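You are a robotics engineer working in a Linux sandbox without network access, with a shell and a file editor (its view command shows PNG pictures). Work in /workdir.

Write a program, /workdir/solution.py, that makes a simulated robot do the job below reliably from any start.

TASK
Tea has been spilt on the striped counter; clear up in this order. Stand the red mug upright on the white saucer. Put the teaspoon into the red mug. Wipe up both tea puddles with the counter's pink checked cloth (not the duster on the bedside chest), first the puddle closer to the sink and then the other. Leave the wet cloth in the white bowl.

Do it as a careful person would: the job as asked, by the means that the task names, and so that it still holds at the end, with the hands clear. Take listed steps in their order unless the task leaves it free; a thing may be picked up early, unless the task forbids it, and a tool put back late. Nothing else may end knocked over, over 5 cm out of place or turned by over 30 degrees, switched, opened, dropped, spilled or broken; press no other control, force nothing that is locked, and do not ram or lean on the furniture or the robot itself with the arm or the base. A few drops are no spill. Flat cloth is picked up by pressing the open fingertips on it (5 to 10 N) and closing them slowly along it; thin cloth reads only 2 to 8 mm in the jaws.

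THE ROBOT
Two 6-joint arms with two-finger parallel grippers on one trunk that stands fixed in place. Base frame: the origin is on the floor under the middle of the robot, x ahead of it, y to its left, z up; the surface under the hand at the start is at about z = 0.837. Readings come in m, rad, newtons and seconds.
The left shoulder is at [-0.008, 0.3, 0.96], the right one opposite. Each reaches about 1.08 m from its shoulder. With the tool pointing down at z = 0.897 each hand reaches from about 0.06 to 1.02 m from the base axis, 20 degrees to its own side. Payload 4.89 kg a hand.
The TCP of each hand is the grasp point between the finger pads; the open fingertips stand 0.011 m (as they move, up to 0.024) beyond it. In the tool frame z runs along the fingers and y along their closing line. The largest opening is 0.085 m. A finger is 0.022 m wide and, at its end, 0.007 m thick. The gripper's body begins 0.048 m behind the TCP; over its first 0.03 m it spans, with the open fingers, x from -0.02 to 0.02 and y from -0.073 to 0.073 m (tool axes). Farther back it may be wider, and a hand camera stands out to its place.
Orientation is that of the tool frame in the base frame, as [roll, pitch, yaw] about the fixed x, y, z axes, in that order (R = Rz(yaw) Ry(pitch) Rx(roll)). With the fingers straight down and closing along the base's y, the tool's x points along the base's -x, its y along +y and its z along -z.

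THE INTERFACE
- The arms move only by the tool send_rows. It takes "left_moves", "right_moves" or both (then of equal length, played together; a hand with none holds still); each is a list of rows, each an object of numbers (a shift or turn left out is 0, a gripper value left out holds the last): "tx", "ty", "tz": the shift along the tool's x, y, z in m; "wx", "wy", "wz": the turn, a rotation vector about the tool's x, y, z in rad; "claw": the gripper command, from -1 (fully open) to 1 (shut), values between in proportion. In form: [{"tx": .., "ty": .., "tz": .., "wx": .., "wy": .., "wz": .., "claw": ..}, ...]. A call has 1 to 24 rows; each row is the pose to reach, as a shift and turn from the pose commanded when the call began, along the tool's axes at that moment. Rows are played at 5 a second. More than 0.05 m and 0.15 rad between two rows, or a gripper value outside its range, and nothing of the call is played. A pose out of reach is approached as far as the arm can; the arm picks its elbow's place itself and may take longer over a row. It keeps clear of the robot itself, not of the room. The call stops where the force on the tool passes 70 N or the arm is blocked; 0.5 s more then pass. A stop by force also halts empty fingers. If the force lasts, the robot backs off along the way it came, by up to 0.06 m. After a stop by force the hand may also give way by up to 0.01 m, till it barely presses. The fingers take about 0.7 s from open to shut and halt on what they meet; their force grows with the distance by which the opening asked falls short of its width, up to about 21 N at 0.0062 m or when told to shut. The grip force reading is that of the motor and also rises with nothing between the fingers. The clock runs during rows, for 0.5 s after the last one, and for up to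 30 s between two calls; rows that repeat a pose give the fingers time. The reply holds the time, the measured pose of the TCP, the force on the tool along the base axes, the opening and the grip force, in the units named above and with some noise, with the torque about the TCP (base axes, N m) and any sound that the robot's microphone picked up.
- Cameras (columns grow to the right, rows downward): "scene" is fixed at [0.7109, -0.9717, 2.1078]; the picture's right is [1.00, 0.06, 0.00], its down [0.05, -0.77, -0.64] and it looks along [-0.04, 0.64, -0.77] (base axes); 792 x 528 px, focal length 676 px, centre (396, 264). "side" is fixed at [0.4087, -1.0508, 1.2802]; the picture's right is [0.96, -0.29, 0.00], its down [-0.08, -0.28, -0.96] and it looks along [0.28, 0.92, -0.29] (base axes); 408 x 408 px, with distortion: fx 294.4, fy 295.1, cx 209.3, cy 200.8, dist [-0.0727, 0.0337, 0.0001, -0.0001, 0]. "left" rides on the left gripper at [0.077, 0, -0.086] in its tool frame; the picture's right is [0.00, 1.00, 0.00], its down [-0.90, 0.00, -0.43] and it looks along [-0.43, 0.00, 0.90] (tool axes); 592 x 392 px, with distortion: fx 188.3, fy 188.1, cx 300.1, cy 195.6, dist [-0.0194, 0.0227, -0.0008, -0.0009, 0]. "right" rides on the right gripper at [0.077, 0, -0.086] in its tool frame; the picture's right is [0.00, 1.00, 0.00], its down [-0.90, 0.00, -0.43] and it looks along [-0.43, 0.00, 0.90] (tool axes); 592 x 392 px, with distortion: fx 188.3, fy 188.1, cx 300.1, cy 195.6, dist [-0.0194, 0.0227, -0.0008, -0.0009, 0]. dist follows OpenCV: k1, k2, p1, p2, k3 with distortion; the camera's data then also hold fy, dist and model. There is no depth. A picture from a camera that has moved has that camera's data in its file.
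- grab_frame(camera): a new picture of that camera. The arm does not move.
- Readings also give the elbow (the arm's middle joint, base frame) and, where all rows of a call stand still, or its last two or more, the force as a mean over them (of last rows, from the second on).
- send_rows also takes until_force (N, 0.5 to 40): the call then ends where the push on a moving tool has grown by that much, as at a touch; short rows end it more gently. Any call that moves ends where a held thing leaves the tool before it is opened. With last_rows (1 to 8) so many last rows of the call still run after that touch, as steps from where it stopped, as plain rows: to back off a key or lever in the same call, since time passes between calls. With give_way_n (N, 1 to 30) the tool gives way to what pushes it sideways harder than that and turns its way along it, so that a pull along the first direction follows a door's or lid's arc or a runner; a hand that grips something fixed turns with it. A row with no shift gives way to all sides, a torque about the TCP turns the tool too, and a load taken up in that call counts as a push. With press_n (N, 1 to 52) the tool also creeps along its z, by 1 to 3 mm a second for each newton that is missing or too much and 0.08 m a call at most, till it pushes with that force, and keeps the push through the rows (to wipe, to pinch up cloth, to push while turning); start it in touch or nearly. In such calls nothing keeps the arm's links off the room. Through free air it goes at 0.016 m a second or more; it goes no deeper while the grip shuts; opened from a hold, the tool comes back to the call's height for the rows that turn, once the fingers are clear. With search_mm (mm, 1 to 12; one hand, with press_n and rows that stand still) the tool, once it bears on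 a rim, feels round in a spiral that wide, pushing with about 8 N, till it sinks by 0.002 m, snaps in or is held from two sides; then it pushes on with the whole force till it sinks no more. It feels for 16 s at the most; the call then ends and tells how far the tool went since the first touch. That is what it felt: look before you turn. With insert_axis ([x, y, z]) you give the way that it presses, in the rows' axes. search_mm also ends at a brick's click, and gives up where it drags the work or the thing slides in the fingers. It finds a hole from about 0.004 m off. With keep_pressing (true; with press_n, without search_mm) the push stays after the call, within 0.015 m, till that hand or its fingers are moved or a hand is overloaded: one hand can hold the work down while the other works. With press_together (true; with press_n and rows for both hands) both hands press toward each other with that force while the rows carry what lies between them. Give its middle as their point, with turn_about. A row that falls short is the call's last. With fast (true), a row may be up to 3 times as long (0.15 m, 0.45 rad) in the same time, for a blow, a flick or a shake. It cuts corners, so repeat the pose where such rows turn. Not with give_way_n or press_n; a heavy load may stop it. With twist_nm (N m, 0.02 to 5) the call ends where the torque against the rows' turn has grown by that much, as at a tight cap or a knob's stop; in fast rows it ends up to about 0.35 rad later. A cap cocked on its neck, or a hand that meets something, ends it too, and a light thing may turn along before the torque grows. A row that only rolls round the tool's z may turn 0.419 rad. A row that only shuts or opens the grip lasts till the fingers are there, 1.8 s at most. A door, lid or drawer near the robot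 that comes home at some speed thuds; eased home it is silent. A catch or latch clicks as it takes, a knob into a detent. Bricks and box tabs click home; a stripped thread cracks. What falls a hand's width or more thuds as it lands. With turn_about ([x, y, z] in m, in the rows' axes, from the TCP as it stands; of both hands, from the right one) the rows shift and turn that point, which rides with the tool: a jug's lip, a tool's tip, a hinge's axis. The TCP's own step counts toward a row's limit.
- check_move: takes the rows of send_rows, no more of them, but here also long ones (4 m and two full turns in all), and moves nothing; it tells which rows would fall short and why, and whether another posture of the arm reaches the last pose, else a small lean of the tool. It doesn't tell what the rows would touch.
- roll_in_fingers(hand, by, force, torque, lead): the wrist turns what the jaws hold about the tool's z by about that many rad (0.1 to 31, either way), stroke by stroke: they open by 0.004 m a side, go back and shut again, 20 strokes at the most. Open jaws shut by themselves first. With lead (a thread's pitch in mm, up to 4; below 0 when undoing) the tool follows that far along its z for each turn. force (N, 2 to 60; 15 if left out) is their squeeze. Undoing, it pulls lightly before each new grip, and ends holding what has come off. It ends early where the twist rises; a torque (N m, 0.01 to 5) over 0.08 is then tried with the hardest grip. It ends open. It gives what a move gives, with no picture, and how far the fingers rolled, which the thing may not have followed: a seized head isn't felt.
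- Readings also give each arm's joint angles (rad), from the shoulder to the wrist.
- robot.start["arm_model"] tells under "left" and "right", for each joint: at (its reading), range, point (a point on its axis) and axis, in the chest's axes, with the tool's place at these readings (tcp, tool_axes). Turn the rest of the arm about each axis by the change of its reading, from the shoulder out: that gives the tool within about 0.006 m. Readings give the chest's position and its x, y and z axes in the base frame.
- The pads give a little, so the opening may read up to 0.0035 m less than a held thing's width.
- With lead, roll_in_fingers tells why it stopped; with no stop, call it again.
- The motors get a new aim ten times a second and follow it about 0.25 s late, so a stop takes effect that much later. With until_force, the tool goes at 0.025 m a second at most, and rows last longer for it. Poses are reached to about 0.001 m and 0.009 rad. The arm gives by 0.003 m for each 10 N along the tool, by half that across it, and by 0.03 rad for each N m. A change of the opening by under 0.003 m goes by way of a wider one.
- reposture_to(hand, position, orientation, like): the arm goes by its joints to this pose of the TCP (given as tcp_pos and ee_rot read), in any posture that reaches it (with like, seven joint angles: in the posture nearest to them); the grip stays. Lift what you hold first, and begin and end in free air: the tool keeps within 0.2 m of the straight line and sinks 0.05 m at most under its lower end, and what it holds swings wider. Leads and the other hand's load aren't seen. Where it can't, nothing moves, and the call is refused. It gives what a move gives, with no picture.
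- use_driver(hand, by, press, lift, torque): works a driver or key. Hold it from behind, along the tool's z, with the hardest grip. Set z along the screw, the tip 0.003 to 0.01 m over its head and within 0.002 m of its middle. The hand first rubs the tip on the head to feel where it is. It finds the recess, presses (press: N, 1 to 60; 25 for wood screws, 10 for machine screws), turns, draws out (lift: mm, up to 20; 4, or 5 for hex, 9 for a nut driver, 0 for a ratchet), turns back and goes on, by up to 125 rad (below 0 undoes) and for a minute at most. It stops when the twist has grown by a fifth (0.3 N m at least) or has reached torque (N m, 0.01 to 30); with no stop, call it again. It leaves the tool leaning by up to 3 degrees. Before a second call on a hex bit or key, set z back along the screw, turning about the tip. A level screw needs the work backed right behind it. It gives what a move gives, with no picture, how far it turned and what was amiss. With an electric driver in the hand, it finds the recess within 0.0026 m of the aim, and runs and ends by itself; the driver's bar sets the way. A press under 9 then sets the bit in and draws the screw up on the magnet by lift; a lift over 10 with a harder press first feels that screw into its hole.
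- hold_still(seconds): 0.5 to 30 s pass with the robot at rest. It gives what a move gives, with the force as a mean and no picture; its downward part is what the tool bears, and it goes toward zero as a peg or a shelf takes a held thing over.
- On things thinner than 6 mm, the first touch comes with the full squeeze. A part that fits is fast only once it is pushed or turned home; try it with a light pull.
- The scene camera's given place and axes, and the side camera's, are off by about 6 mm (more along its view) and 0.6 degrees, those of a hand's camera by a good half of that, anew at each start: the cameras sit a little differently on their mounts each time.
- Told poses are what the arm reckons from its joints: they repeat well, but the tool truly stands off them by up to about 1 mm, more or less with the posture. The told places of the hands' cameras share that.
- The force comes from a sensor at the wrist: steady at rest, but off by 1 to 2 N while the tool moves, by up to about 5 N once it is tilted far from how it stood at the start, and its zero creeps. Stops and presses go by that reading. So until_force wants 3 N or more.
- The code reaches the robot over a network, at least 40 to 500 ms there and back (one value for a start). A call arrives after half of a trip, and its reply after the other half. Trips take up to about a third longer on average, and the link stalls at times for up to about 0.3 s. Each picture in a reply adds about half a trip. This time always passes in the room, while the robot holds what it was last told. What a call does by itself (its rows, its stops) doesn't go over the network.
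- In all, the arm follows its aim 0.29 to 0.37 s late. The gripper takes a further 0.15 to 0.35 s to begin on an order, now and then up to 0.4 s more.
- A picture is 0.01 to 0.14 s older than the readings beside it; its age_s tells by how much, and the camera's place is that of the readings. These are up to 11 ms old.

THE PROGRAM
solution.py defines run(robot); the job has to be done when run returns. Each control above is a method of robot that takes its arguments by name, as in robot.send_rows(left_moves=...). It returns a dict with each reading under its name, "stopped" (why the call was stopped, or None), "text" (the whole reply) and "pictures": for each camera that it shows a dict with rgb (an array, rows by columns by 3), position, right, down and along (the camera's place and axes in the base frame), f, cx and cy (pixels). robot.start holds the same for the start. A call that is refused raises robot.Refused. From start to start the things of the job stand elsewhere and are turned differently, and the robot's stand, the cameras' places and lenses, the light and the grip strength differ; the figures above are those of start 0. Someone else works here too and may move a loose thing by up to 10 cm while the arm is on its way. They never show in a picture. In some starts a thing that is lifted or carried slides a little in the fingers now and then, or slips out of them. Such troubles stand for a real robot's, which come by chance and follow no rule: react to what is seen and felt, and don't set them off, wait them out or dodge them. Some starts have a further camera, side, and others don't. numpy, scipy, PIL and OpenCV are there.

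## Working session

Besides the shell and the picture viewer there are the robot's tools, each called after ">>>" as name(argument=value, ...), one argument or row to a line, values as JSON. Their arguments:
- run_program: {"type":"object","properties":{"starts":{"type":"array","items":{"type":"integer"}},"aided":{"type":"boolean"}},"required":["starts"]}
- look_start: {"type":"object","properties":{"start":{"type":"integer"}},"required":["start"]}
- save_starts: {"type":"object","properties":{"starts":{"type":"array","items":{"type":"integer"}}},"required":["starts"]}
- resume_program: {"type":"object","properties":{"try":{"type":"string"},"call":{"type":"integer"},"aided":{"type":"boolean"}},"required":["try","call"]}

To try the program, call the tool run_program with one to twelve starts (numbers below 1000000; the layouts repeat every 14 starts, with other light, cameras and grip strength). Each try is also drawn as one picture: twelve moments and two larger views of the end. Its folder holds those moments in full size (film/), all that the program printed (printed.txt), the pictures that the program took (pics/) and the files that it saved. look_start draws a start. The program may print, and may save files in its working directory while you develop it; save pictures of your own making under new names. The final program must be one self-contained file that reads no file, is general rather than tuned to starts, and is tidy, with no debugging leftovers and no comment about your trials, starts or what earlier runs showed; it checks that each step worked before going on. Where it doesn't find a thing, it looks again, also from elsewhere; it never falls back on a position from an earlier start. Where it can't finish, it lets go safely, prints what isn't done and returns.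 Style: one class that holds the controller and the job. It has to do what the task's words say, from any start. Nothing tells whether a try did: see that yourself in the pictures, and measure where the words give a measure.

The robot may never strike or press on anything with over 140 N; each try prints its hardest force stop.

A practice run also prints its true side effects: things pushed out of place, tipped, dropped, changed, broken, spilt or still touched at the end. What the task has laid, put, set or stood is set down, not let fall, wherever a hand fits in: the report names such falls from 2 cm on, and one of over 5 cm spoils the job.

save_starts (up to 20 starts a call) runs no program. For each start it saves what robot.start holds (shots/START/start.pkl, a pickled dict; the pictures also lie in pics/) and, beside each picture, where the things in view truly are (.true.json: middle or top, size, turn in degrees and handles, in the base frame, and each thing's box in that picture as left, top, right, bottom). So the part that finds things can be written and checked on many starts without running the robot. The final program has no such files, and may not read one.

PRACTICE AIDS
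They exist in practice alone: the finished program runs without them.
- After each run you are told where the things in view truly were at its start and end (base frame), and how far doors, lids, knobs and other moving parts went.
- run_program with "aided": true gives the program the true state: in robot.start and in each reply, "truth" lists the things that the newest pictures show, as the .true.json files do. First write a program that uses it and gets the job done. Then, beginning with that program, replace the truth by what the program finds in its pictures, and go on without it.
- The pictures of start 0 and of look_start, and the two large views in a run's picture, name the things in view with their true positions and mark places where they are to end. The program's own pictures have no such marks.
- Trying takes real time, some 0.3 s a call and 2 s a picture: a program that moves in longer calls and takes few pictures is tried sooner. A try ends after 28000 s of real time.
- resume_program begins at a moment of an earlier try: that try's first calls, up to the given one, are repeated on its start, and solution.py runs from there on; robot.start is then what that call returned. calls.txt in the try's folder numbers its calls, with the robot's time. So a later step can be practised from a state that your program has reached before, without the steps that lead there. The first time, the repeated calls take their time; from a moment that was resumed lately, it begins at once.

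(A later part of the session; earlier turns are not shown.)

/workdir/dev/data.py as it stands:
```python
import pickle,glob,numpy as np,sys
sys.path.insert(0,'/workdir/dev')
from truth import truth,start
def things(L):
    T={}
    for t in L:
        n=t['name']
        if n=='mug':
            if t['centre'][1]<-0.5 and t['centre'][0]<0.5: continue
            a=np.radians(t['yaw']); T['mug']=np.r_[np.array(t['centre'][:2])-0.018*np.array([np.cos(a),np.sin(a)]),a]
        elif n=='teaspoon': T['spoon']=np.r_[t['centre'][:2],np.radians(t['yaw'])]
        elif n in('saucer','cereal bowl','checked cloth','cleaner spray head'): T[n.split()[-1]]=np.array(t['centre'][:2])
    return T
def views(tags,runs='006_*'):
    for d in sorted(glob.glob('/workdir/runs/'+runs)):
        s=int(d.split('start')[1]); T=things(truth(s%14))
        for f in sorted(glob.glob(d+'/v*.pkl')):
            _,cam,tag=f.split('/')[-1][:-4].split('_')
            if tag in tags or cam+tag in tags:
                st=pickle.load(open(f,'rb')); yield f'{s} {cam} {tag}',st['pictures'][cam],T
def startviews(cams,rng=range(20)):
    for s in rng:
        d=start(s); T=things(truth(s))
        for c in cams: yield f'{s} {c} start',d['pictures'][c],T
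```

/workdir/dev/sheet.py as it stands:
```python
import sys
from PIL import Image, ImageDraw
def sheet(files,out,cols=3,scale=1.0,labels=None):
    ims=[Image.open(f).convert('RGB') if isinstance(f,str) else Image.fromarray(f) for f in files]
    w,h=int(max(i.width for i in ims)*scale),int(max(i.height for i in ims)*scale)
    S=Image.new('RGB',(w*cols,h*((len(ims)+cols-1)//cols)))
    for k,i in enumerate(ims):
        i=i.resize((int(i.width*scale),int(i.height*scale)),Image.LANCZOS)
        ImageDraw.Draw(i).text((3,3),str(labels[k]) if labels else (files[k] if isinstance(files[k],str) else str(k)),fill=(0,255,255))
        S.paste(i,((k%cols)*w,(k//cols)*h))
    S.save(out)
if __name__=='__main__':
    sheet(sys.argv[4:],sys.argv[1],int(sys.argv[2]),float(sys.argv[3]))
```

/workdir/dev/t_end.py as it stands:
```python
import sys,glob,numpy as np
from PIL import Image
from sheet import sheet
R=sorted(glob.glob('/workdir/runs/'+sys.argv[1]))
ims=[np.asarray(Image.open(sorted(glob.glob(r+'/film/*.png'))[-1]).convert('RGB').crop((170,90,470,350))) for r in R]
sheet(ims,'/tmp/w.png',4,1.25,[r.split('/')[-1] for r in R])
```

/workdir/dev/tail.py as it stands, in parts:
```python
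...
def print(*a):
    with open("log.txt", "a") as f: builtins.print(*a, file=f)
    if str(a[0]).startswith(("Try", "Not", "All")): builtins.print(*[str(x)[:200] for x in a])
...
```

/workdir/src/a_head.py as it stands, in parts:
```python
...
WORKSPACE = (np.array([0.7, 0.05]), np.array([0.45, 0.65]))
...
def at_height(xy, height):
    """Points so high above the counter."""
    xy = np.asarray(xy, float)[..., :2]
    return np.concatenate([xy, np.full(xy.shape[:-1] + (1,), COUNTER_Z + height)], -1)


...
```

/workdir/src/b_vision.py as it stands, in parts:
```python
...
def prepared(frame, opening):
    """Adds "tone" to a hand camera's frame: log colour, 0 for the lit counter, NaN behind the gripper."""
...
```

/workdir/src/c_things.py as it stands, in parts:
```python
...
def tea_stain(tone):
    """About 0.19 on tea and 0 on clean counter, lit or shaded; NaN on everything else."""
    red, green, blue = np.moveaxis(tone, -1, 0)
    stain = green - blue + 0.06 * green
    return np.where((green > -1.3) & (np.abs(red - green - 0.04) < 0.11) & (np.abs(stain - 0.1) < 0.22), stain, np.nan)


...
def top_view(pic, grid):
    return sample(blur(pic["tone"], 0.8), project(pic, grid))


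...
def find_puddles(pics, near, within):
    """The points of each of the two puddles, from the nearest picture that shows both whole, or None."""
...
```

View /tmp/w.png

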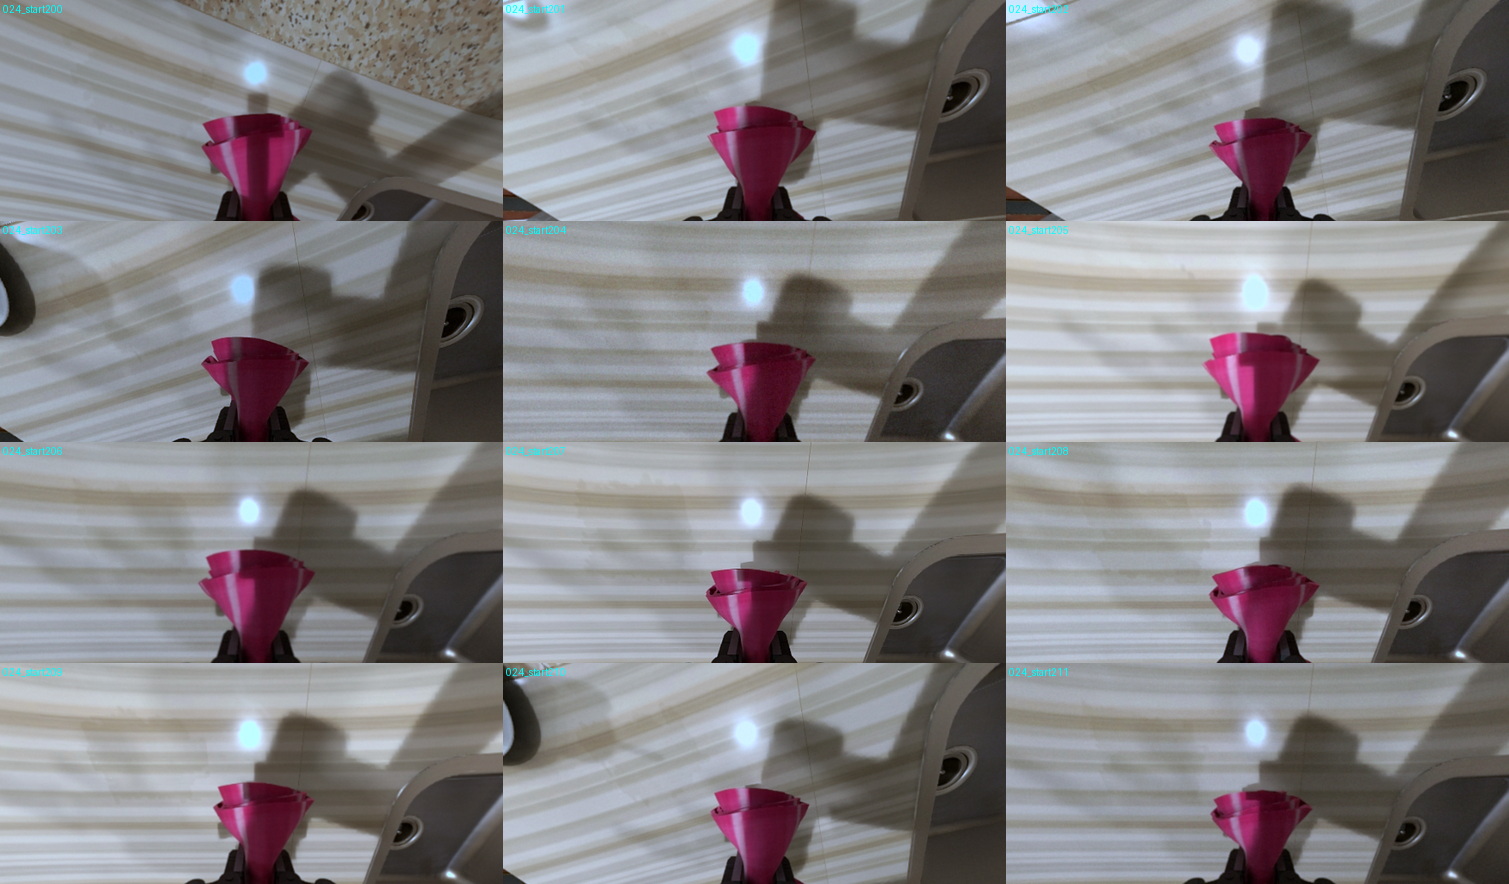

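>>> run_program(
  starts=[212,213,214,215,216,217,218,219,220,221,222,223],
)

```text
start 212: the program ran to its end; ended at 264 s after 128 calls; force stops 0; side effects: none; picture: runs/025_start212/film.png
truly, at the start (base frame, m): mug middle [0.818, -0.064, 0.884], turned -91.0 degrees; saucer middle [0.442, -0.17, 0.847], turned -176.0 degrees; teaspoon middle [0.515, 0.246, 0.844], turned 65.0 degrees; checked cloth middle [0.662, 0.413, 0.847], its own corners [[0.591, 0.363, 0.848], [0.587, 0.445, 0.842], [0.587, 0.447, 0.855], [0.584, 0.38, 0.852]], 19% lying open; cereal bowl middle [0.481, 0.43, 0.871], turned -165.0 degrees; cleaner spray trigger middle [0.47, -0.517, 1.014], turned to -0.0 degrees (shut 0.0, open 22.0); cleaner spray head middle [0.492, -0.525, 0.953], turned -20.0 degrees
truly, at the end (base frame, m): mug middle [0.44, -0.186, 0.891], turned -86.0 degrees; saucer middle [0.442, -0.17, 0.847], turned -176.0 degrees; teaspoon middle [0.428, -0.185, 0.913], turned 70.0 degrees; checked cloth middle [0.484, 0.429, 0.875], its own corners [[0.434, 0.391, 0.881], [0.425, 0.455, 0.878], [0.427, 0.463, 0.888], [0.424, 0.399, 0.894]], 11% lying open; cereal bowl middle [0.481, 0.43, 0.871], turned -165.0 degrees; nozzle cap middle [0.515, -0.632, 1.031], turned -110.0 degrees; cleaner spray head middle [0.492, -0.525, 0.953], turned -20.0 degrees; cleaner spray trigger middle [0.47, -0.517, 1.014], turned to -0.0 degrees (shut 0.0, open 22.0); washing-up liquid middle [0.515, -0.632, 0.935], turned -110.0 degrees; cleaner spray bottle middle [0.51, -0.532, 0.921], turned -20.0 degrees; tumbler middle [0.39, -0.639, 0.883], turned -90.0 degrees; mug middle [0.388, -0.524, 0.884], turned 70.0 degrees; sponge middle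 [0.39, -0.422, 0.853]
truly, parts that move: cleaner spray trigger turns from 0 (shut) to 22 (open) degrees: -0 at the start, -0 to -0 on the way, -0 at the end; tap nozzle turns from 0 (shut) to 28 (open) degrees: -0 at the start, -0 to -0 on the way, -0 at the end; top counter drawer slides from 0 (shut) to 380 (open) mm: 0 at the start, 0 to 0 on the way, 0 at the end; right sink cupboard door turns from 0 (shut) to 100 (open) degrees: 0 at the start, 0 to 0 on the way, 0 at the end; tap lever turns from 0 (shut) to 90 (open) degrees: 0 at the start, 0 to 0 on the way, 0 at the end; tap hose turns from 0 (shut) to 22 (open) degrees: -0 at the start, -0 to -0 on the way, -0 at the end; middle counter drawer slides from 0 (shut) to 380 (open) mm: 0 at the start, 0 to 0 on the way, 0 at the end
Trying to put the spoon into the mug: stopped in row 2 (left hand): the held thing left the tool; the commanded pose is now the measured one
All done.

start 213: the program ran to its end; ended at 242 s after 145 calls; force stops 0; side effects: none; picture: runs/025_start213/film.png
truly, at the start (base frame, m): mug middle [1.028, -0.17, 0.884], turned 171.0 degrees; saucer middle [0.453, -0.128, 0.847], turned 138.0 degrees; teaspoon middle [0.45, 0.139, 0.844], turned -9.0 degrees; checked cloth middle [0.712, 0.413, 0.847], its own corners [[0.641, 0.363, 0.848], [0.637, 0.445, 0.842], [0.637, 0.447, 0.855], [0.634, 0.38, 0.852]], 19% lying open; cereal bowl middle [0.482, 0.453, 0.871], turned -131.0 degrees; cleaner spray trigger middle [0.52, -0.528, 1.014], turned to -0.0 degrees (shut 0.0, open 22.0); cleaner spray head middle [0.542, -0.536, 0.953], turned -20.0 degrees; nozzle cap middle [0.565, -0.643, 1.031], turned -110.0 degrees; mug middle [0.438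, -0.536, 0.884], turned 70.0 degrees; washing-up liquid middle [0.565, -0.643, 0.935], turned -110.0 degrees; tumbler middle [0.44, -0.65, 0.883], turned -90.0 degrees; cleaner spray bottle middle [0.56, -0.543, 0.921], turned -20.0 degrees; sponge middle [0.44, -0.433, 0.853]; sink plug middle [0.555, -0.433, 0.851], turned -90.0 degrees
truly, at the end (base frame, m): mug middle [0.445, -0.128, 0.892], turned 159.0 degrees; saucer middle [0.453, -0.128, 0.847], turned 138.0 degrees; teaspoon middle [0.438, -0.129, 0.915], turned -10.0 degrees; checked cloth middle [0.484, 0.454, 0.875], its own corners [[0.432, 0.421, 0.875], [0.428, 0.48, 0.879], [0.429, 0.487, 0.886], [0.424, 0.423, 0.893]], 11% lying open; cereal bowl middle [0.482, 0.453, 0.871], turned -131.0 degrees; nozzle cap middle [0.565, -0.643, 1.031], turned -110.0 degrees; cleaner spray head middle [0.542, -0.536, 0.953], turned -20.0 degrees; cleaner spray trigger middle [0.52, -0.528, 1.014], turned to -0.0 degrees (shut 0.0, open 22.0); washing-up liquid middle [0.565, -0.643, 0.935], turned -110.0 degrees; cleaner spray bottle middle [0.56, -0.543, 0.921], turned -20.0 degrees; mug middle [0.438, -0.536, 0.884], turned 70.0 degrees; tumbler middle [0.44, -0.65, 0.883], turned -90.0 degrees; sponge middle [0.44, -0.433, 0.853]
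truly, parts that move: cleaner spray trigger turns from 0 (shut) to 22 (open) degrees: -0 at the start, -0 to -0 on the way, -0 at the end; top counter drawer slides from 0 (shut) to 380 (open) mm: 0 at the start, 0 to 0 on the way, 0 at the end; middle counter drawer slides from 0 (shut) to 380 (open) mm: 0 at the start, 0 to 0 on the way, 0 at the end; tap nozzle turns from 0 (shut) to 28 (open) degrees: -0 at the start, -0 to -0 on the way, -0 at the end; tap lever turns from 0 (shut) to 90 (open) degrees: 0 at the start, 0 to 0 on the way, 0 at the end; tap hose turns from 0 (shut) to 22 (open) degrees: -0 at the start, -0 to -0 on the way, -0 at the end
Trying to put the spoon into the mug: the spoon did not come up with the fingers
All done.

start 214: the program ran to its end; ended at 199 s after 122 calls; force stops 0; side effects: none; picture: runs/025_start214/film.png
truly, at the start (base frame, m): mug middle [0.982, -0.269, 0.884], turned 77.0 degrees; saucer middle [0.452, -0.204, 0.847], turned -10.0 degrees; teaspoon middle [0.339, 0.049, 0.844], turned 149.0 degrees; checked cloth middle [0.612, 0.313, 0.847], its own corners [[0.541, 0.263, 0.848], [0.537, 0.345, 0.842], [0.537, 0.347, 0.855], [0.534, 0.28, 0.852]], 19% lying open; cereal bowl middle [0.346, 0.319, 0.871], turned -154.0 degrees; cleaner spray head middle [0.442, -0.593, 0.953], turned -20.0 degrees; cleaner spray trigger middle [0.42, -0.585, 1.014], turned to -0.0 degrees (shut 0.0, open 22.0)
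truly, at the end (base frame, m): mug middle [0.463, -0.191, 0.891], turned 70.0 degrees; saucer middle [0.452, -0.204, 0.847], turned -10.0 degrees; teaspoon middle [0.472, -0.22, 0.913], turned 150.0 degrees; checked cloth middle [0.348, 0.319, 0.875], its own corners [[0.311, 0.271, 0.876], [0.286, 0.328, 0.88], [0.285, 0.335, 0.886], [0.3, 0.273, 0.892]], 11% lying open; cereal bowl middle [0.346, 0.319, 0.871], turned -154.0 degrees; cleaner spray head middle [0.442, -0.593, 0.953], turned -20.0 degrees; nozzle cap middle [0.465, -0.699, 1.031], turned -110.0 degrees; cleaner spray trigger middle [0.42, -0.585, 1.014], turned to -0.0 degrees (shut 0.0, open 22.0); washing-up liquid middle [0.465, -0.699, 0.935], turned -110.0 degrees; cleaner spray bottle middle [0.46, -0.599, 0.921], turned -20.0 degrees; mug middle [0.338, -0.592, 0.884], turned 70.0 degrees; tumbler middle [0.34, -0.706, 0.883], turned -90.0 degrees; sink plug middle [0.455, -0.489, 0.851], turned -90.0 degrees; sponge middle [0.34, -0.489, 0.853]
truly, parts that move: cleaner spray trigger turns from 0 (shut) to 22 (open) degrees: -0 at the start, -0 to -0 on the way, -0 at the end; tap nozzle turns from 0 (shut) to 28 (open) degrees: -0 at the start, -0 to -0 on the way, -0 at the end; tap hose turns from 0 (shut) to 22 (open) degrees: -0 at the start, -0 to -0 on the way, -0 at the end; top counter drawer slides from 0 (shut) to 380 (open) mm: 0 at the start, 0 to 0 on the way, 0 at the end; right sink cupboard door turns from 0 (shut) to 100 (open) degrees: 0 at the start, 0 to 0 on the way, 0 at the end; tap lever turns from 0 (shut) to 90 (open) degrees: 0 at the start, 0 to 0 on the way, 0 at the end; middle counter drawer slides from 0 (shut) to 380 (open) mm: 0 at the start, 0 to 0 on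 the way, 0 at the end
All done.

start 215: the program ran to its end; ended at 326 s after 154 calls; force stops 0; side effects: none; picture: runs/025_start215/film.png
truly, at the start (base frame, m): mug middle [0.865, -0.213, 0.884], turned -11.0 degrees; saucer middle [0.484, -0.306, 0.847], turned 136.0 degrees; teaspoon middle [0.516, -0.035, 0.844], turned 80.0 degrees; checked cloth middle [0.662, 0.313, 0.847], its own corners [[0.591, 0.263, 0.848], [0.587, 0.345, 0.842], [0.587, 0.347, 0.855], [0.584, 0.28, 0.852]], 19% lying open; cereal bowl middle [0.449, 0.356, 0.871], turned 17.0 degrees; cleaner spray trigger middle [0.47, -0.625, 1.014], turned to -0.0 degrees (shut 0.0, open 22.0); cleaner spray head middle [0.492, -0.633, 0.953], turned -20.0 degrees
truly, at the end (base frame, m): mug middle [0.501, -0.314, 0.891], turned -16.0 degrees; saucer middle [0.484, -0.306, 0.847], turned 136.0 degrees; teaspoon middle [0.481, -0.33, 0.914], turned 76.0 degrees; checked cloth middle [0.451, 0.356, 0.875], its own corners [[0.396, 0.333, 0.878], [0.403, 0.397, 0.881], [0.405, 0.403, 0.891], [0.386, 0.34, 0.892]], 11% lying open; cereal bowl middle [0.449, 0.356, 0.871], turned 17.0 degrees; cleaner spray head middle [0.492, -0.633, 0.953], turned -20.0 degrees; cleaner spray trigger middle [0.47, -0.625, 1.014], turned to -0.0 degrees (shut 0.0, open 22.0); nozzle cap middle [0.515, -0.739, 1.031], turned -110.0 degrees; cleaner spray bottle middle [0.51, -0.639, 0.921], turned -20.0 degrees; washing-up liquid middle [0.515, -0.739, 0.935], turned -110.0 degrees; mug middle [0.388, -0.632, 0.884], turned 70.0 degrees; tumbler middle [0.39, -0.746, 0.883], turned -90.0 degrees; sponge middle [0.39, -0.529, 0.853]; sink plug middle [0.505, -0.529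, 0.851], turned -90.0 degrees
truly, parts that move: cleaner spray trigger turns from 0 (shut) to 22 (open) degrees: -0 at the start, -0 to -0 on the way, -0 at the end; tap nozzle turns from 0 (shut) to 28 (open) degrees: -0 at the start, -0 to -0 on the way, -0 at the end; top counter drawer slides from 0 (shut) to 380 (open) mm: 0 at the start, 0 to 0 on the way, 0 at the end; tap lever turns from 0 (shut) to 90 (open) degrees: 0 at the start, 0 to 0 on the way, 0 at the end; tap hose turns from 0 (shut) to 22 (open) degrees: -0 at the start, -0 to -0 on the way, -0 at the end
Trying to stand the mug on the saucer: the mug is no longer under the hand
Trying to wipe the puddle nearer the sink: stopped in row 5 (left hand): the held thing left the tool; the commanded pose is now the measured one
All done.

start 216: the program ran to its end; ended at 251 s after 118 calls; force stops 0; side effects: none; picture: runs/025_start216/film.png
truly, at the start (base frame, m): mug middle [0.838, -0.072, 0.884], turned 52.0 degrees; saucer middle [0.472, -0.368, 0.847], turned -164.0 degrees; teaspoon middle [0.533, -0.094, 0.844], turned 74.0 degrees; checked cloth middle [0.662, 0.313, 0.847], its own corners [[0.591, 0.263, 0.848], [0.587, 0.345, 0.842], [0.587, 0.347, 0.855], [0.584, 0.28, 0.852]], 19% lying open; cereal bowl middle [0.423, 0.374, 0.871], turned -43.0 degrees
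truly, at the end (base frame, m): mug middle [0.484, -0.356, 0.891], turned 51.0 degrees; saucer middle [0.472, -0.368, 0.847], turned -164.0 degrees; teaspoon middle [0.467, -0.388, 0.913], turned 77.0 degrees; checked cloth middle [0.426, 0.376, 0.875], its own corners [[0.365, 0.358, 0.878], [0.382, 0.42, 0.884], [0.386, 0.427, 0.893], [0.359, 0.366, 0.892]], 11% lying open; cereal bowl middle [0.423, 0.374, 0.871], turned -43.0 degrees; cleaner spray head middle [0.492, -0.632, 0.953], turned -20.0 degrees; nozzle cap middle [0.515, -0.738, 1.031], turned -110.0 degrees; cleaner spray bottle middle [0.51, -0.638, 0.921], turned -20.0 degrees; washing-up liquid middle [0.515, -0.738, 0.935], turned -110.0 degrees; mug middle [0.388, -0.631, 0.884], turned 70.0 degrees; tumbler middle [0.39, -0.745, 0.883], turned -90.0 degrees; sponge middle [0.39, -0.528, 0.853]; sink plug middle [0.505, -0.528, 0.851], turned -90.0 degrees
truly, parts that move: cleaner spray trigger turns from 0 (shut) to 22 (open) degrees: -0 at the start, -0 to -0 on the way, -0 at the end; tap nozzle turns from 0 (shut) to 28 (open) degrees: -0 at the start, -0 to -0 on the way, -0 at the end; top counter drawer slides from 0 (shut) to 380 (open) mm: 0 at the start, 0 to 0 on the way, 0 at the end; middle counter drawer slides from 0 (shut) to 380 (open) mm: 0 at the start, 0 to 0 on the way, 0 at the end; tap lever turns from 0 (shut) to 90 (open) degrees: 0 at the start, 0 to 0 on the way, 0 at the end; tap hose turns from 0 (shut) to 22 (open) degrees: -0 at the start, -0 to -0 on the way, -0 at the end
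All done.

start 217: the program ran to its end; ended at 201 s after 114 calls; force stops 0; side effects: none; picture: runs/025_start217/film.png
truly, at the start (base frame, m): mug middle [0.939, -0.411, 0.884], turned -155.0 degrees; saucer middle [0.577, -0.296, 0.847], turned -142.0 degrees; teaspoon middle [0.441, 0.057, 0.844], turned -156.0 degrees; checked cloth middle [0.662, 0.363, 0.847], its own corners [[0.591, 0.313, 0.848], [0.587, 0.395, 0.842], [0.587, 0.397, 0.855], [0.584, 0.33, 0.852]], 19% lying open; cereal bowl middle [0.38, 0.259, 0.871], turned 99.0 degrees; cleaner spray head middle [0.492, -0.579, 0.953], turned -20.0 degrees; cleaner spray trigger middle [0.47, -0.571, 1.014], turned to -0.0 degrees (shut 0.0, open 22.0); sponge middle [0.39, -0.476, 0.853]; sink plug middle [0.505, -0.476, 0.851], turned -90.0 degrees; cleaner spray bottle middle [0.51, -0.586, 0.921], turned -20.0 degrees; nozzle cap middle [0.515, -0.686, 1.031], turned -110.0 degrees
truly, at the end (base frame, m): mug middle [0.561, -0.301, 0.891], turned -152.0 degrees; saucer middle [0.577, -0.296, 0.847], turned -142.0 degrees; teaspoon middle [0.595, -0.283, 0.913], turned -157.0 degrees; checked cloth middle [0.382, 0.261, 0.874], its own corners [[0.33, 0.227, 0.877], [0.327, 0.288, 0.879], [0.329, 0.295, 0.885], [0.322, 0.231, 0.893]], 11% lying open; cereal bowl middle [0.38, 0.259, 0.871], turned 99.0 degrees; cleaner spray head middle [0.492, -0.579, 0.953], turned -20.0 degrees; nozzle cap middle [0.515, -0.686, 1.031], turned -110.0 degrees; cleaner spray trigger middle [0.47, -0.571, 1.014], turned to -0.0 degrees (shut 0.0, open 22.0); washing-up liquid middle [0.515, -0.686, 0.935], turned -110.0 degrees; cleaner spray bottle middle [0.51, -0.586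, 0.921], turned -20.0 degrees; mug middle [0.388, -0.579, 0.884], turned 70.0 degrees; tumbler middle [0.39, -0.693, 0.883], turned -90.0 degrees; sponge middle [0.39, -0.476, 0.853]; sink plug middle [0.505, -0.476, 0.851], turned -90.0 degrees
truly, parts that move: cleaner spray trigger turns from 0 (shut) to 22 (open) degrees: -0 at the start, -0 to -0 on the way, -0 at the end; tap nozzle turns from 0 (shut) to 28 (open) degrees: -0 at the start, -0 to -0 on the way, -0 at the end; top counter drawer slides from 0 (shut) to 380 (open) mm: 0 at the start, 0 to 0 on the way, 0 at the end; middle counter drawer slides from 0 (shut) to 380 (open) mm: 0 at the start, 0 to 0 on the way, 0 at the end; tap lever turns from 0 (shut) to 90 (open) degrees: 0 at the start, 0 to 0 on the way, 0 at the end; tap hose turns from 0 (shut) to 22 (open) degrees: -0 at the start, -0 to -0 on the way, -0 at the end; right sink cupboard door turns from 0 (shut) to 100 (open) degrees: 0 at the start, 0 to 0 on the way, 0 at the end
All done.

start 218: the program ran to its end; ended at 197 s after 122 calls; force stops 0; side effects: none; picture: runs/025_start218/film.png
truly, at the start (base frame, m): mug middle [0.963, -0.126, 0.884], turned -30.0 degrees; saucer middle [0.459, -0.297, 0.847], turned -151.0 degrees; teaspoon middle [0.389, 0.054, 0.844], turned -123.0 degrees; checked cloth middle [0.662, 0.413, 0.847], its own corners [[0.591, 0.363, 0.848], [0.587, 0.445, 0.842], [0.587, 0.447, 0.855], [0.584, 0.38, 0.852]], 19% lying open; cereal bowl middle [0.476, 0.44, 0.871], turned 62.0 degrees; cleaner spray trigger middle [0.493, -0.571, 1.014], turned to -0.0 degrees (shut 0.0, open 22.0); cleaner spray head middle [0.515, -0.579, 0.953], turned -20.0 degrees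; sink plug middle [0.528, -0.475, 0.851], turned -90.0 degrees; sponge middle [0.413, -0.475, 0.853]
truly, at the end (base frame, m): mug middle [0.456, -0.317, 0.891], turned -91.0 degrees; saucer middle [0.459, -0.297, 0.847], turned -151.0 degrees; teaspoon middle [0.476, -0.293, 0.913], turned -161.0 degrees; checked cloth middle [0.478, 0.44, 0.874], its own corners [[0.429, 0.402, 0.878], [0.42, 0.465, 0.882], [0.421, 0.473, 0.89], [0.42, 0.408, 0.893]], 11% lying open; cereal bowl middle [0.476, 0.44, 0.871], turned 62.0 degrees; cleaner spray head middle [0.515, -0.579, 0.953], turned -20.0 degrees; nozzle cap middle [0.538, -0.685, 1.031], turned -110.0 degrees; cleaner spray trigger middle [0.493, -0.571, 1.014], turned to -0.0 degrees (shut 0.0, open 22.0); washing-up liquid middle [0.538, -0.685, 0.935], turned -110.0 degrees; cleaner spray bottle middle [0.533, -0.585, 0.921], turned -20.0 degrees; mug middle [0.41, -0.578, 0.884], turned 70.0 degrees; tumbler middle [0.413, -0.692, 0.883], turned -90.0 degrees; sponge middle [0.413, -0.475, 0.853]; sink plug middle [0.528, -0.475, 0.851], turned -90.0 degrees
truly, parts that move: cleaner spray trigger turns from 0 (shut) to 22 (open) degrees: -0 at the start, -0 to -0 on the way, -0 at the end; tap nozzle turns from 0 (shut) to 28 (open) degrees: -0 at the start, -0 to -0 on the way, -0 at the end; tap lever turns from 0 (shut) to 90 (open) degrees: 0 at the start, 0 to 0 on the way, 0 at the end; tap hose turns from 0 (shut) to 22 (open) degrees: -0 at the start, -0 to -0 on the way, -0 at the end
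All done.

start 219: the program ran to its end; ended at 233 s after 132 calls; force stops 0; side effects: none; picture: runs/025_start219/film.png
truly, at the start (base frame, m): mug middle [0.824, -0.37, 0.884], turned -139.0 degrees; saucer middle [0.421, -0.166, 0.847], turned -138.0 degrees; teaspoon middle [0.437, 0.004, 0.844], turned 32.0 degrees; checked cloth middle [0.662, 0.313, 0.847], its own corners [[0.591, 0.263, 0.848], [0.587, 0.345, 0.842], [0.587, 0.347, 0.855], [0.584, 0.28, 0.852]], 19% lying open; cereal bowl middle [0.429, 0.409, 0.871], turned 2.0 degrees; cleaner spray head middle [0.492, -0.634, 0.953], turned -20.0 degrees; cleaner spray trigger middle [0.47, -0.626, 1.014], turned to -0.0 degrees (shut 0.0, open 22.0)
truly, at the end (base frame, m): mug middle [0.406, -0.175, 0.891], turned -136.0 degrees; saucer middle [0.421, -0.166, 0.847], turned -138.0 degrees; teaspoon middle [0.401, -0.171, 0.913], turned 30.0 degrees; checked cloth middle [0.431, 0.41, 0.875], its own corners [[0.371, 0.392, 0.878], [0.385, 0.453, 0.884], [0.389, 0.46, 0.893], [0.365, 0.399, 0.893]], 11% lying open; cereal bowl middle [0.429, 0.409, 0.871], turned 2.0 degrees; cleaner spray head middle [0.492, -0.634, 0.953], turned -20.0 degrees; cleaner spray trigger middle [0.47, -0.626, 1.014], turned to -0.0 degrees (shut 0.0, open 22.0); nozzle cap middle [0.515, -0.74, 1.031], turned -110.0 degrees; cleaner spray bottle middle [0.51, -0.64, 0.921], turned -20.0 degrees; washing-up liquid middle [0.515, -0.74, 0.935], turned -110.0 degrees; mug middle [0.388, -0.633, 0.884], turned 70.0 degrees; tumbler middle [0.39, -0.747, 0.883], turned -90.0 degrees; sponge middle [0.39, -0.53, 0.853]; sink plug middle [0.505, -0.53, 0.851], turned -90.0 degrees
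truly, parts that move: cleaner spray trigger turns from 0 (shut) to 22 (open) degrees: -0 at the start, -0 to -0 on the way, -0 at the end; tap nozzle turns from 0 (shut) to 28 (open) degrees: -0 at the start, -0 to -0 on the way, -0 at the end; top counter drawer slides from 0 (shut) to 380 (open) mm: 0 at the start, 0 to 0 on the way, 0 at the end; tap lever turns from 0 (shut) to 90 (open) degrees: 0 at the start, 0 to 0 on the way, 0 at the end; tap hose turns from 0 (shut) to 22 (open) degrees: -0 at the start, -0 to -0 on the way, -0 at the end
Trying to stand the mug on the saucer: the mug has slid in the fingers
All done.

start 220: the program ran to its end; ended at 204 s after 122 calls; force stops 0; side effects: none; picture: runs/025_start220/film.png
truly, at the start (base frame, m): mug middle [0.987, -0.377, 0.884], turned 34.0 degrees; saucer middle [0.474, -0.293, 0.847], turned -24.0 degrees; teaspoon middle [0.39, 0.007, 0.844], turned -51.0 degrees; checked cloth middle [0.662, 0.363, 0.847], its own corners [[0.591, 0.313, 0.848], [0.587, 0.395, 0.842], [0.587, 0.397, 0.855], [0.584, 0.33, 0.852]], 19% lying open; cereal bowl middle [0.434, 0.286, 0.871], turned 145.0 degrees; cleaner spray head middle [0.492, -0.606, 0.953], turned -20.0 degrees; cleaner spray trigger middle [0.47, -0.598, 1.014], turned to -0.0 degrees (shut 0.0, open 22.0); nozzle cap middle [0.515, -0.712, 1.031], turned -110.0 degrees; mug middle [0.388, -0.605, 0.884], turned 70.0 degrees; washing-up liquid middle [0.515, -0.712, 0.935], turned -110.0 degrees; cleaner spray bottle middle [0.51, -0.612, 0.921], turned -20.0 degrees; tumbler middle [0.39, -0.719, 0.883], turned -90.0 degrees; sponge middle [0.39, -0.502, 0.853]
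truly, at the end (base frame, m): mug middle [0.493, -0.291, 0.891], turned 15.0 degrees; saucer middle [0.474, -0.293, 0.847], turned -24.0 degrees; teaspoon middle [0.465, -0.279, 0.913], turned -64.0 degrees; checked cloth middle [0.436, 0.286, 0.875], its own corners [[0.387, 0.249, 0.877], [0.38, 0.313, 0.88], [0.381, 0.32, 0.887], [0.377, 0.255, 0.891]], 11% lying open; cereal bowl middle [0.434, 0.286, 0.871], turned 145.0 degrees; cleaner spray head middle [0.492, -0.606, 0.953], turned -20.0 degrees; cleaner spray trigger middle [0.47, -0.598, 1.014], turned to -0.0 degrees (shut 0.0, open 22.0); nozzle cap middle [0.515, -0.712, 1.031], turned -110.0 degrees; cleaner spray bottle middle [0.51, -0.612, 0.921], turned -20.0 degrees; washing-up liquid middle [0.515, -0.712, 0.935], turned -110.0 degrees; mug middle [0.388, -0.605, 0.884], turned 70.0 degrees; tumbler middle [0.39, -0.719, 0.883], turned -90.0 degrees; sponge middle [0.39, -0.502, 0.853]; sink plug middle [0.505, -0.502, 0.851], turned -90.0 degrees
truly, parts that move: cleaner spray trigger turns from 0 (shut) to 22 (open) degrees: -0 at the start, -0 to -0 on the way, -0 at the end; tap nozzle turns from 0 (shut) to 28 (open) degrees: -0 at the start, -0 to -0 on the way, -0 at the end; top counter drawer slides from 0 (shut) to 380 (open) mm: 0 at the start, 0 to 0 on the way, 0 at the end; middle counter drawer slides from 0 (shut) to 380 (open) mm: 0 at the start, 0 to 0 on the way, 0 at the end; tap lever turns from 0 (shut) to 90 (open) degrees: 0 at the start, 0 to 0 on the way, 0 at the end; tap hose turns from 0 (shut) to 22 (open) degrees: -0 at the start, -0 to -0 on the way, -0 at the end; right sink cupboard door turns from 0 (shut) to 100 (open) degrees: 0 at the start, 0 to 0 on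 the way, 0 at the end
All done.

start 221: the program ran to its end; ended at 223 s after 118 calls; force stops 0; side effects: none; picture: runs/025_start221/film.png
truly, at the start (base frame, m): mug middle [0.835, -0.396, 0.884], turned -18.0 degrees; saucer middle [0.386, -0.303, 0.847], turned 4.0 degrees; teaspoon middle [0.487, 0.124, 0.844], turned 127.0 degrees; checked cloth middle [0.662, 0.363, 0.847], its own corners [[0.591, 0.313, 0.848], [0.587, 0.395, 0.842], [0.587, 0.397, 0.855], [0.584, 0.33, 0.852]], 19% lying open; cereal bowl middle [0.456, 0.361, 0.871], turned -134.0 degrees; cleaner spray head middle [0.525, -0.629, 0.953], turned -20.0 degrees; cleaner spray trigger middle [0.503, -0.621, 1.014], turned to -0.0 degrees (shut 0.0, open 22.0); sink plug middle [0.538, -0.525, 0.851], turned -90.0 degrees; sponge middle [0.423, -0.525, 0.853]; cleaner spray bottle middle [0.543, -0.635, 0.921], turned -20.0 degrees; nozzle cap middle [0.548, -0.735, 1.031], turned -110.0 degrees
truly, at the end (base frame, m): mug middle [0.403, -0.304, 0.891], turned -16.0 degrees; saucer middle [0.386, -0.303, 0.847], turned 4.0 degrees; teaspoon middle [0.396, -0.315, 0.913], turned 122.0 degrees; checked cloth middle [0.457, 0.362, 0.875], its own corners [[0.408, 0.329, 0.873], [0.401, 0.387, 0.881], [0.402, 0.395, 0.887], [0.398, 0.331, 0.893]], 11% lying open; cereal bowl middle [0.456, 0.361, 0.871], turned -134.0 degrees; cleaner spray head middle [0.525, -0.629, 0.953], turned -20.0 degrees; cleaner spray trigger middle [0.503, -0.621, 1.014], turned to -0.0 degrees (shut 0.0, open 22.0); nozzle cap middle [0.548, -0.735, 1.031], turned -110.0 degrees; cleaner spray bottle middle [0.543, -0.635, 0.921], turned -20.0 degrees; washing-up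 liquid middle [0.548, -0.735, 0.935], turned -110.0 degrees; mug middle [0.421, -0.628, 0.884], turned 70.0 degrees; tumbler middle [0.423, -0.742, 0.883], turned -90.0 degrees; sponge middle [0.423, -0.525, 0.853]; sink plug middle [0.538, -0.525, 0.851], turned -90.0 degrees
truly, parts that move: cleaner spray trigger turns from 0 (shut) to 22 (open) degrees: -0 at the start, -0 to -0 on the way, -0 at the end; tap nozzle turns from 0 (shut) to 28 (open) degrees: -0 at the start, -0 to -0 on the way, -0 at the end; top counter drawer slides from 0 (shut) to 380 (open) mm: 0 at the start, 0 to 0 on the way, 0 at the end; middle counter drawer slides from 0 (shut) to 380 (open) mm: 0 at the start, 0 to 0 on the way, 0 at the end; tap lever turns from 0 (shut) to 90 (open) degrees: 0 at the start, 0 to 0 on the way, 0 at the end
All done.

start 222: the program ran to its end; ended at 260 s after 140 calls; force stops 0; side effects: none; picture: runs/025_start222/film.png
truly, at the start (base frame, m): mug middle [0.759, -0.341, 0.884], turned -58.0 degrees; saucer middle [0.457, -0.233, 0.847], turned 167.0 degrees; teaspoon middle [0.523, 0.09, 0.844], turned 67.0 degrees; checked cloth middle [0.712, 0.413, 0.847], its own corners [[0.641, 0.363, 0.848], [0.637, 0.445, 0.842], [0.637, 0.447, 0.855], [0.634, 0.38, 0.852]], 19% lying open; cereal bowl middle [0.52, 0.403, 0.871], turned -46.0 degrees; cleaner spray trigger middle [0.52, -0.53, 1.014], turned to -0.0 degrees (shut 0.0, open 22.0); cleaner spray head middle [0.542, -0.538, 0.953], turned -20.0 degrees; sponge middle [0.44, -0.434, 0.853]; sink plug middle [0.555, -0.434, 0.851], turned -90.0 degrees; cleaner spray bottle middle [0.56, -0.544, 0.921], turned -20.0 degrees; nozzle cap middle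 [0.565, -0.644, 1.031], turned -110.0 degrees
truly, at the end (base frame, m): mug middle [0.468, -0.245, 0.891], turned -53.0 degrees; saucer middle [0.457, -0.233, 0.847], turned 167.0 degrees; teaspoon middle [0.448, -0.248, 0.913], turned 66.0 degrees; checked cloth middle [0.521, 0.403, 0.874], its own corners [[0.475, 0.366, 0.877], [0.464, 0.43, 0.882], [0.466, 0.437, 0.889], [0.462, 0.372, 0.895]], 11% lying open; cereal bowl middle [0.52, 0.403, 0.871], turned -46.0 degrees; nozzle cap middle [0.565, -0.644, 1.031], turned -110.0 degrees; cleaner spray head middle [0.542, -0.538, 0.953], turned -20.0 degrees; cleaner spray trigger middle [0.52, -0.53, 1.014], turned to -0.0 degrees (shut 0.0, open 22.0); washing-up liquid middle [0.565, -0.644, 0.935], turned -110.0 degrees; cleaner spray bottle middle [0.56, -0.544, 0.921], turned -20.0 degrees; mug middle [0.438, -0.537, 0.884], turned 70.0 degrees; tumbler middle [0.44, -0.651, 0.883], turned -90.0 degrees; sponge middle [0.44, -0.434, 0.853]
truly, parts that move: cleaner spray trigger turns from 0 (shut) to 22 (open) degrees: -0 at the start, -0 to -0 on the way, -0 at the end; top counter drawer slides from 0 (shut) to 380 (open) mm: 0 at the start, 0 to 0 on the way, 0 at the end; middle counter drawer slides from 0 (shut) to 380 (open) mm: 0 at the start, 0 to 0 on the way, 0 at the end; tap nozzle turns from 0 (shut) to 28 (open) degrees: -0 at the start, -0 to -0 on the way, -0 at the end; tap lever turns from 0 (shut) to 90 (open) degrees: 0 at the start, 0 to 0 on the way, 0 at the end; tap hose turns from 0 (shut) to 22 (open) degrees: -0 at the start, -0 to -0 on the way, -0 at the end
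Trying to stand the mug on the saucer: the mug has slid in the fingers
Trying to stand the mug on the saucer: the mug has slid in the fingers
All done.

start 223: the program ran to its end; ended at 228 s after 113 calls; force stops 0; side effects: none; picture: runs/025_start223/film.png
truly, at the start (base frame, m): mug middle [0.689, -0.283, 0.884], turned -105.0 degrees; saucer middle [0.489, -0.235, 0.847], turned 155.0 degrees; teaspoon middle [0.464, -0.022, 0.844], turned 0.0 degrees; checked cloth middle [0.662, 0.413, 0.847], its own corners [[0.591, 0.363, 0.848], [0.587, 0.445, 0.842], [0.587, 0.447, 0.855], [0.584, 0.38, 0.852]], 19% lying open; cereal bowl middle [0.447, 0.384, 0.871], turned 65.0 degrees; cleaner spray trigger middle [0.494, -0.57, 1.014], turned to -0.0 degrees (shut 0.0, open 22.0); cleaner spray head middle [0.516, -0.578, 0.953], turned -20.0 degrees
truly, at the end (base frame, m): mug middle [0.481, -0.247, 0.891], turned -111.0 degrees; saucer middle [0.489, -0.235, 0.847], turned 154.0 degrees; teaspoon middle [0.473, -0.216, 0.913], turned -44.0 degrees; checked cloth middle [0.45, 0.384, 0.876], its own corners [[0.401, 0.346, 0.877], [0.392, 0.408, 0.879], [0.395, 0.418, 0.881], [0.389, 0.354, 0.893]], 11% lying open; cereal bowl middle [0.447, 0.384, 0.871], turned 65.0 degrees; cleaner spray head middle [0.516, -0.578, 0.953], turned -20.0 degrees; nozzle cap middle [0.539, -0.685, 1.031], turned -110.0 degrees; cleaner spray trigger middle [0.494, -0.57, 1.014], turned to -0.0 degrees (shut 0.0, open 22.0); washing-up liquid middle [0.539, -0.685, 0.935], turned -110.0 degrees; cleaner spray bottle middle [0.534, -0.585, 0.921], turned -20.0 degrees; mug middle [0.412, -0.578, 0.884], turned 70.0 degrees; tumbler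 middle [0.414, -0.692, 0.883], turned -90.0 degrees; sponge middle [0.414, -0.475, 0.853]; sink plug middle [0.529, -0.475, 0.851], turned -90.0 degrees
truly, parts that move: cleaner spray trigger turns from 0 (shut) to 22 (open) degrees: -0 at the start, -0 to -0 on the way, -0 at the end; tap nozzle turns from 0 (shut) to 28 (open) degrees: -0 at the start, -0 to -0 on the way, -0 at the end; top counter drawer slides from 0 (shut) to 380 (open) mm: 0 at the start, 0 to 0 on the way, 0 at the end; middle counter drawer slides from 0 (shut) to 380 (open) mm: 0 at the start, 0 to 0 on the way, 0 at the end; tap lever turns from 0 (shut) to 90 (open) degrees: 0 at the start, 0 to 0 on the way, 0 at the end; tap hose turns from 0 (shut) to 22 (open) degrees: -0 at the start, -0 to -0 on the way, -0 at the end; right sink cupboard door turns from 0 (shut) to 100 (open) degrees: 0 at the start, 0 to 0 on the way, 0 at the end
Trying to wipe the puddle nearer the sink: stopped in row 13 (left hand): the held thing left the tool; the commanded pose is now the measured one
All done.
```

```bash
cd /workdir/dev; python3 t_end.py '025*'; cat > t_ord.py <<'E'
from load import *
import json
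from PIL import Image
for r in sorted(sum([glob.glob('/workdir/runs/'+a) for a in sys.argv[1:]],[])):
    L=sorted(glob.glob(r+'/pics/*_left.png'))
    def pic(f,o):
        j=json.load(open(f[:-4]+'.json')); j=j.get('camera',j) if isinstance(j.get('camera'),dict) else j
        return prepared({**j,'rgb':np.asarray(Image.open(f).convert('RGB'))},o)
    S=[pic(f,0.085) for f in L[1:6]]; pd=find_puddles(S,*WORKSPACE); pd=sorted(pd,key=lambda p:-p[:,1].mean())
    out=[]
    for f in L[6:-2]:
        p=pic(f,0.01); v=[tea_stain(top_view(p,at_height(q,0.0))) for q in pd]
        out.append(f[-12:-9]+':'+'/'.join('%.0f'%(100*np.mean(x[np.isfinite(x)]>0.09)) if np.isfinite(x).mean()>0.3 else '-' for x in v))
    print(r.split('/')[-1],' '.join(out))
E
python3 t_ord.py '024*' '025*' 2>&1 | tail -25
```

```text
024_start200 090:-/- 100:86/89 111:91/- 114:80/- 126:0/78 133:-/0
024_start201 083:93/98 093:-/- 104:97/- 107:98/- 119:1/- 126:0/0
024_start202 085:88/82 095:-/- 108:88/- 110:93/- 122:0/- 129:0/0
024_start203 098:77/- 101:71/- 114:0/- 121:0/0
024_start204 088:-/- 098:84/93 109:98/- 112:98/- 119:98/- 121:97/- 134:0/98 141:1/0
024_start205 094:-/- 104:-/- 116:98/- 118:97/- 130:0/- 137:0/0 143:0/0
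024_start206 124:96/- 126:89/- 139:0/- 146:0/0
024_start207 086:-/- 097:-/94 108:85/- 110:79/- 123:0/86 130:0/0
024_start208 074:78/77 092:78/77 102:-/- 114:92/- 116:86/- 128:0/97 135:0/0
024_start209 090:89/- 093:95/- 106:0/87 113:0/0
024_start210 140:99/- 142:96/- 154:0/95 161:0/0
024_start211 090:-/- 100:69/- 111:97/- 114:96/- 126:0/85 133:0/0
025_start212 083:92/- 101:93/- 111:-/- 122:92/- 124:96/- 136:0/91 143:0/0
025_start213 118:-/- 127:-/- 138:91/- 140:96/- 153:0/92 160:0/0
025_start214 090:-/- 100:93/89 111:84/- 114:88/- 126:0/82 133:0/0
025_start215 046:91/92 048:95/94 051:98/99 053:-/96 056:98/100 123:95/96 133:-/- 144:98/- 146:94/- 153:97/- 155:94/- 167:2/- 174:0/0
025_start216 090:88/96 100:-/- 111:92/- 113:81/- 126:0/- 133:0/0
025_start217 103:96/- 105:98/- 118:0/97 126:0/0
025_start218 089:-/- 099:90/94 110:91/- 112:78/- 125:0/92 132:0/0
025_start219 103:-/- 113:-/- 124:95/- 126:96/- 139:0/- 146:0/0
025_start220 108:72/- 111:-/- 113:93/- 126:0/69 133:0/0
025_start221 087:-/- 097:-/68 108:87/- 111:73/- 123:0/93 130:0/0
025_start222 112:99/100 121:-/- 133:97/- 135:97/- 147:0/96 154:0/0 156:-/0
025_start223 093:92/- 096:95/- 103:91/- 106:95/- 118:0/91 125:0/0
```

View /tmp/w.png

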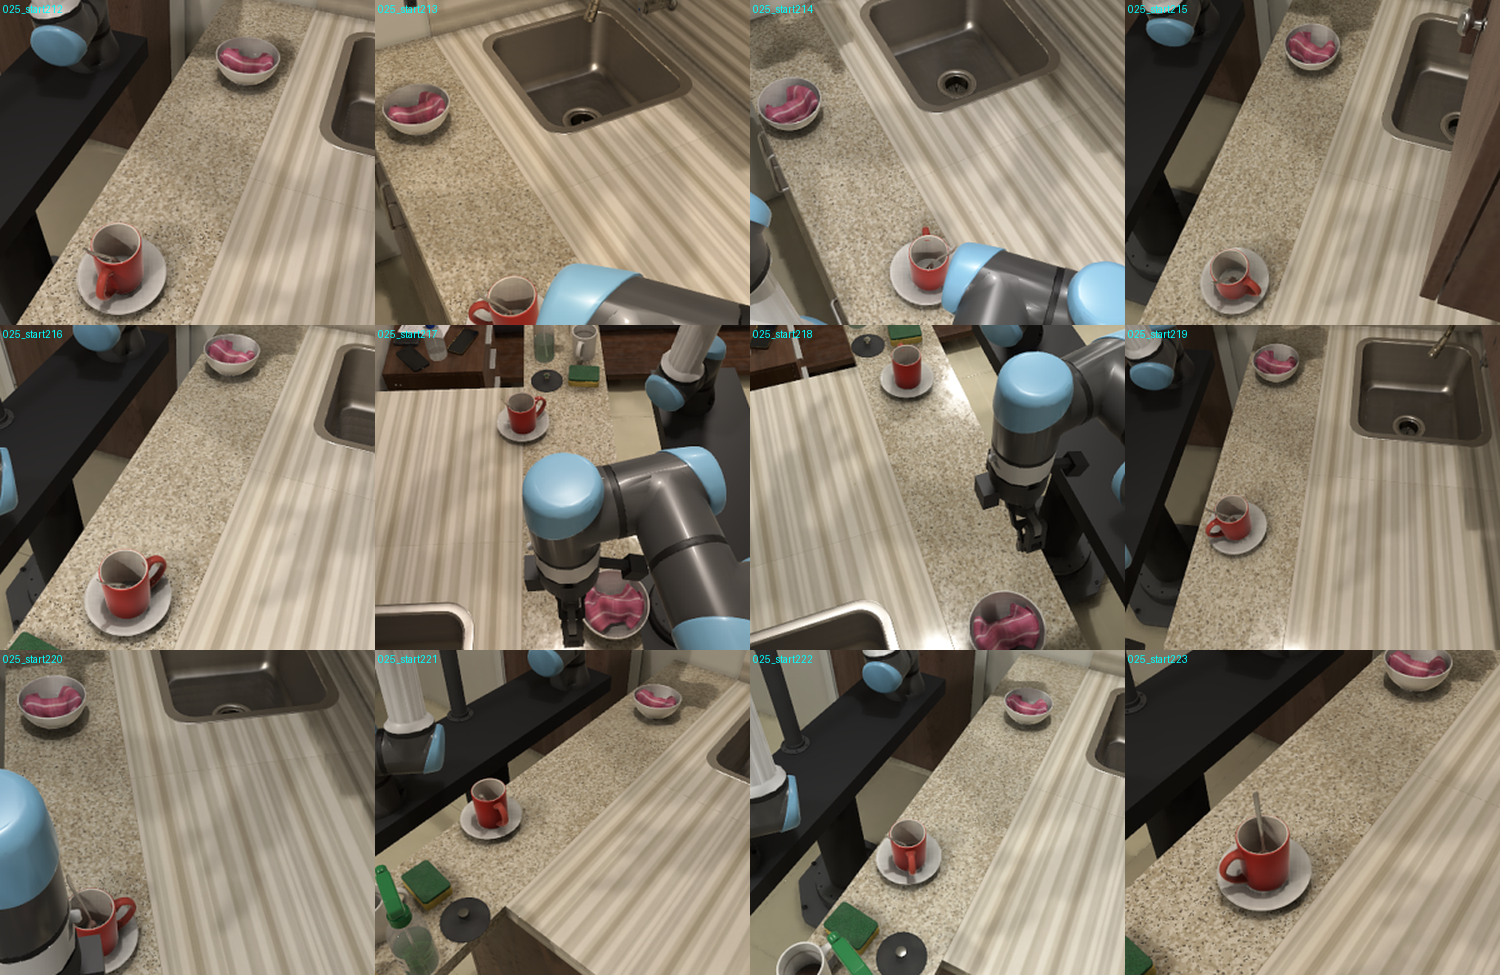

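```bash
cd /workdir; cmp solution.py runs/025_start223/solution.py && cmp solution.py runs/024_start200/solution.py && echo same; grep -n "open(\|pickle\|truth\|print(" solution.py; grep -niE "#.*(start [0-9]|trial|run [0-9]|debug)" solution.py; cd runs; python3 ../dev/sheet.py /tmp/q.png 3 0.6 024_start204/pics/119_left.png 025_start215/pics/153_left.png 025_start223/pics/103_left.png 024_start208/pics/092_left.png 025_start212/pics/101_left.png 025_start213/pics/118_left.png
```

```text
same
1107:                print(f"Trying to {what}: {trouble}")
1121:        print("Not done: " + "; ".join(what for what, _ in steps) if steps else "All done.")
```

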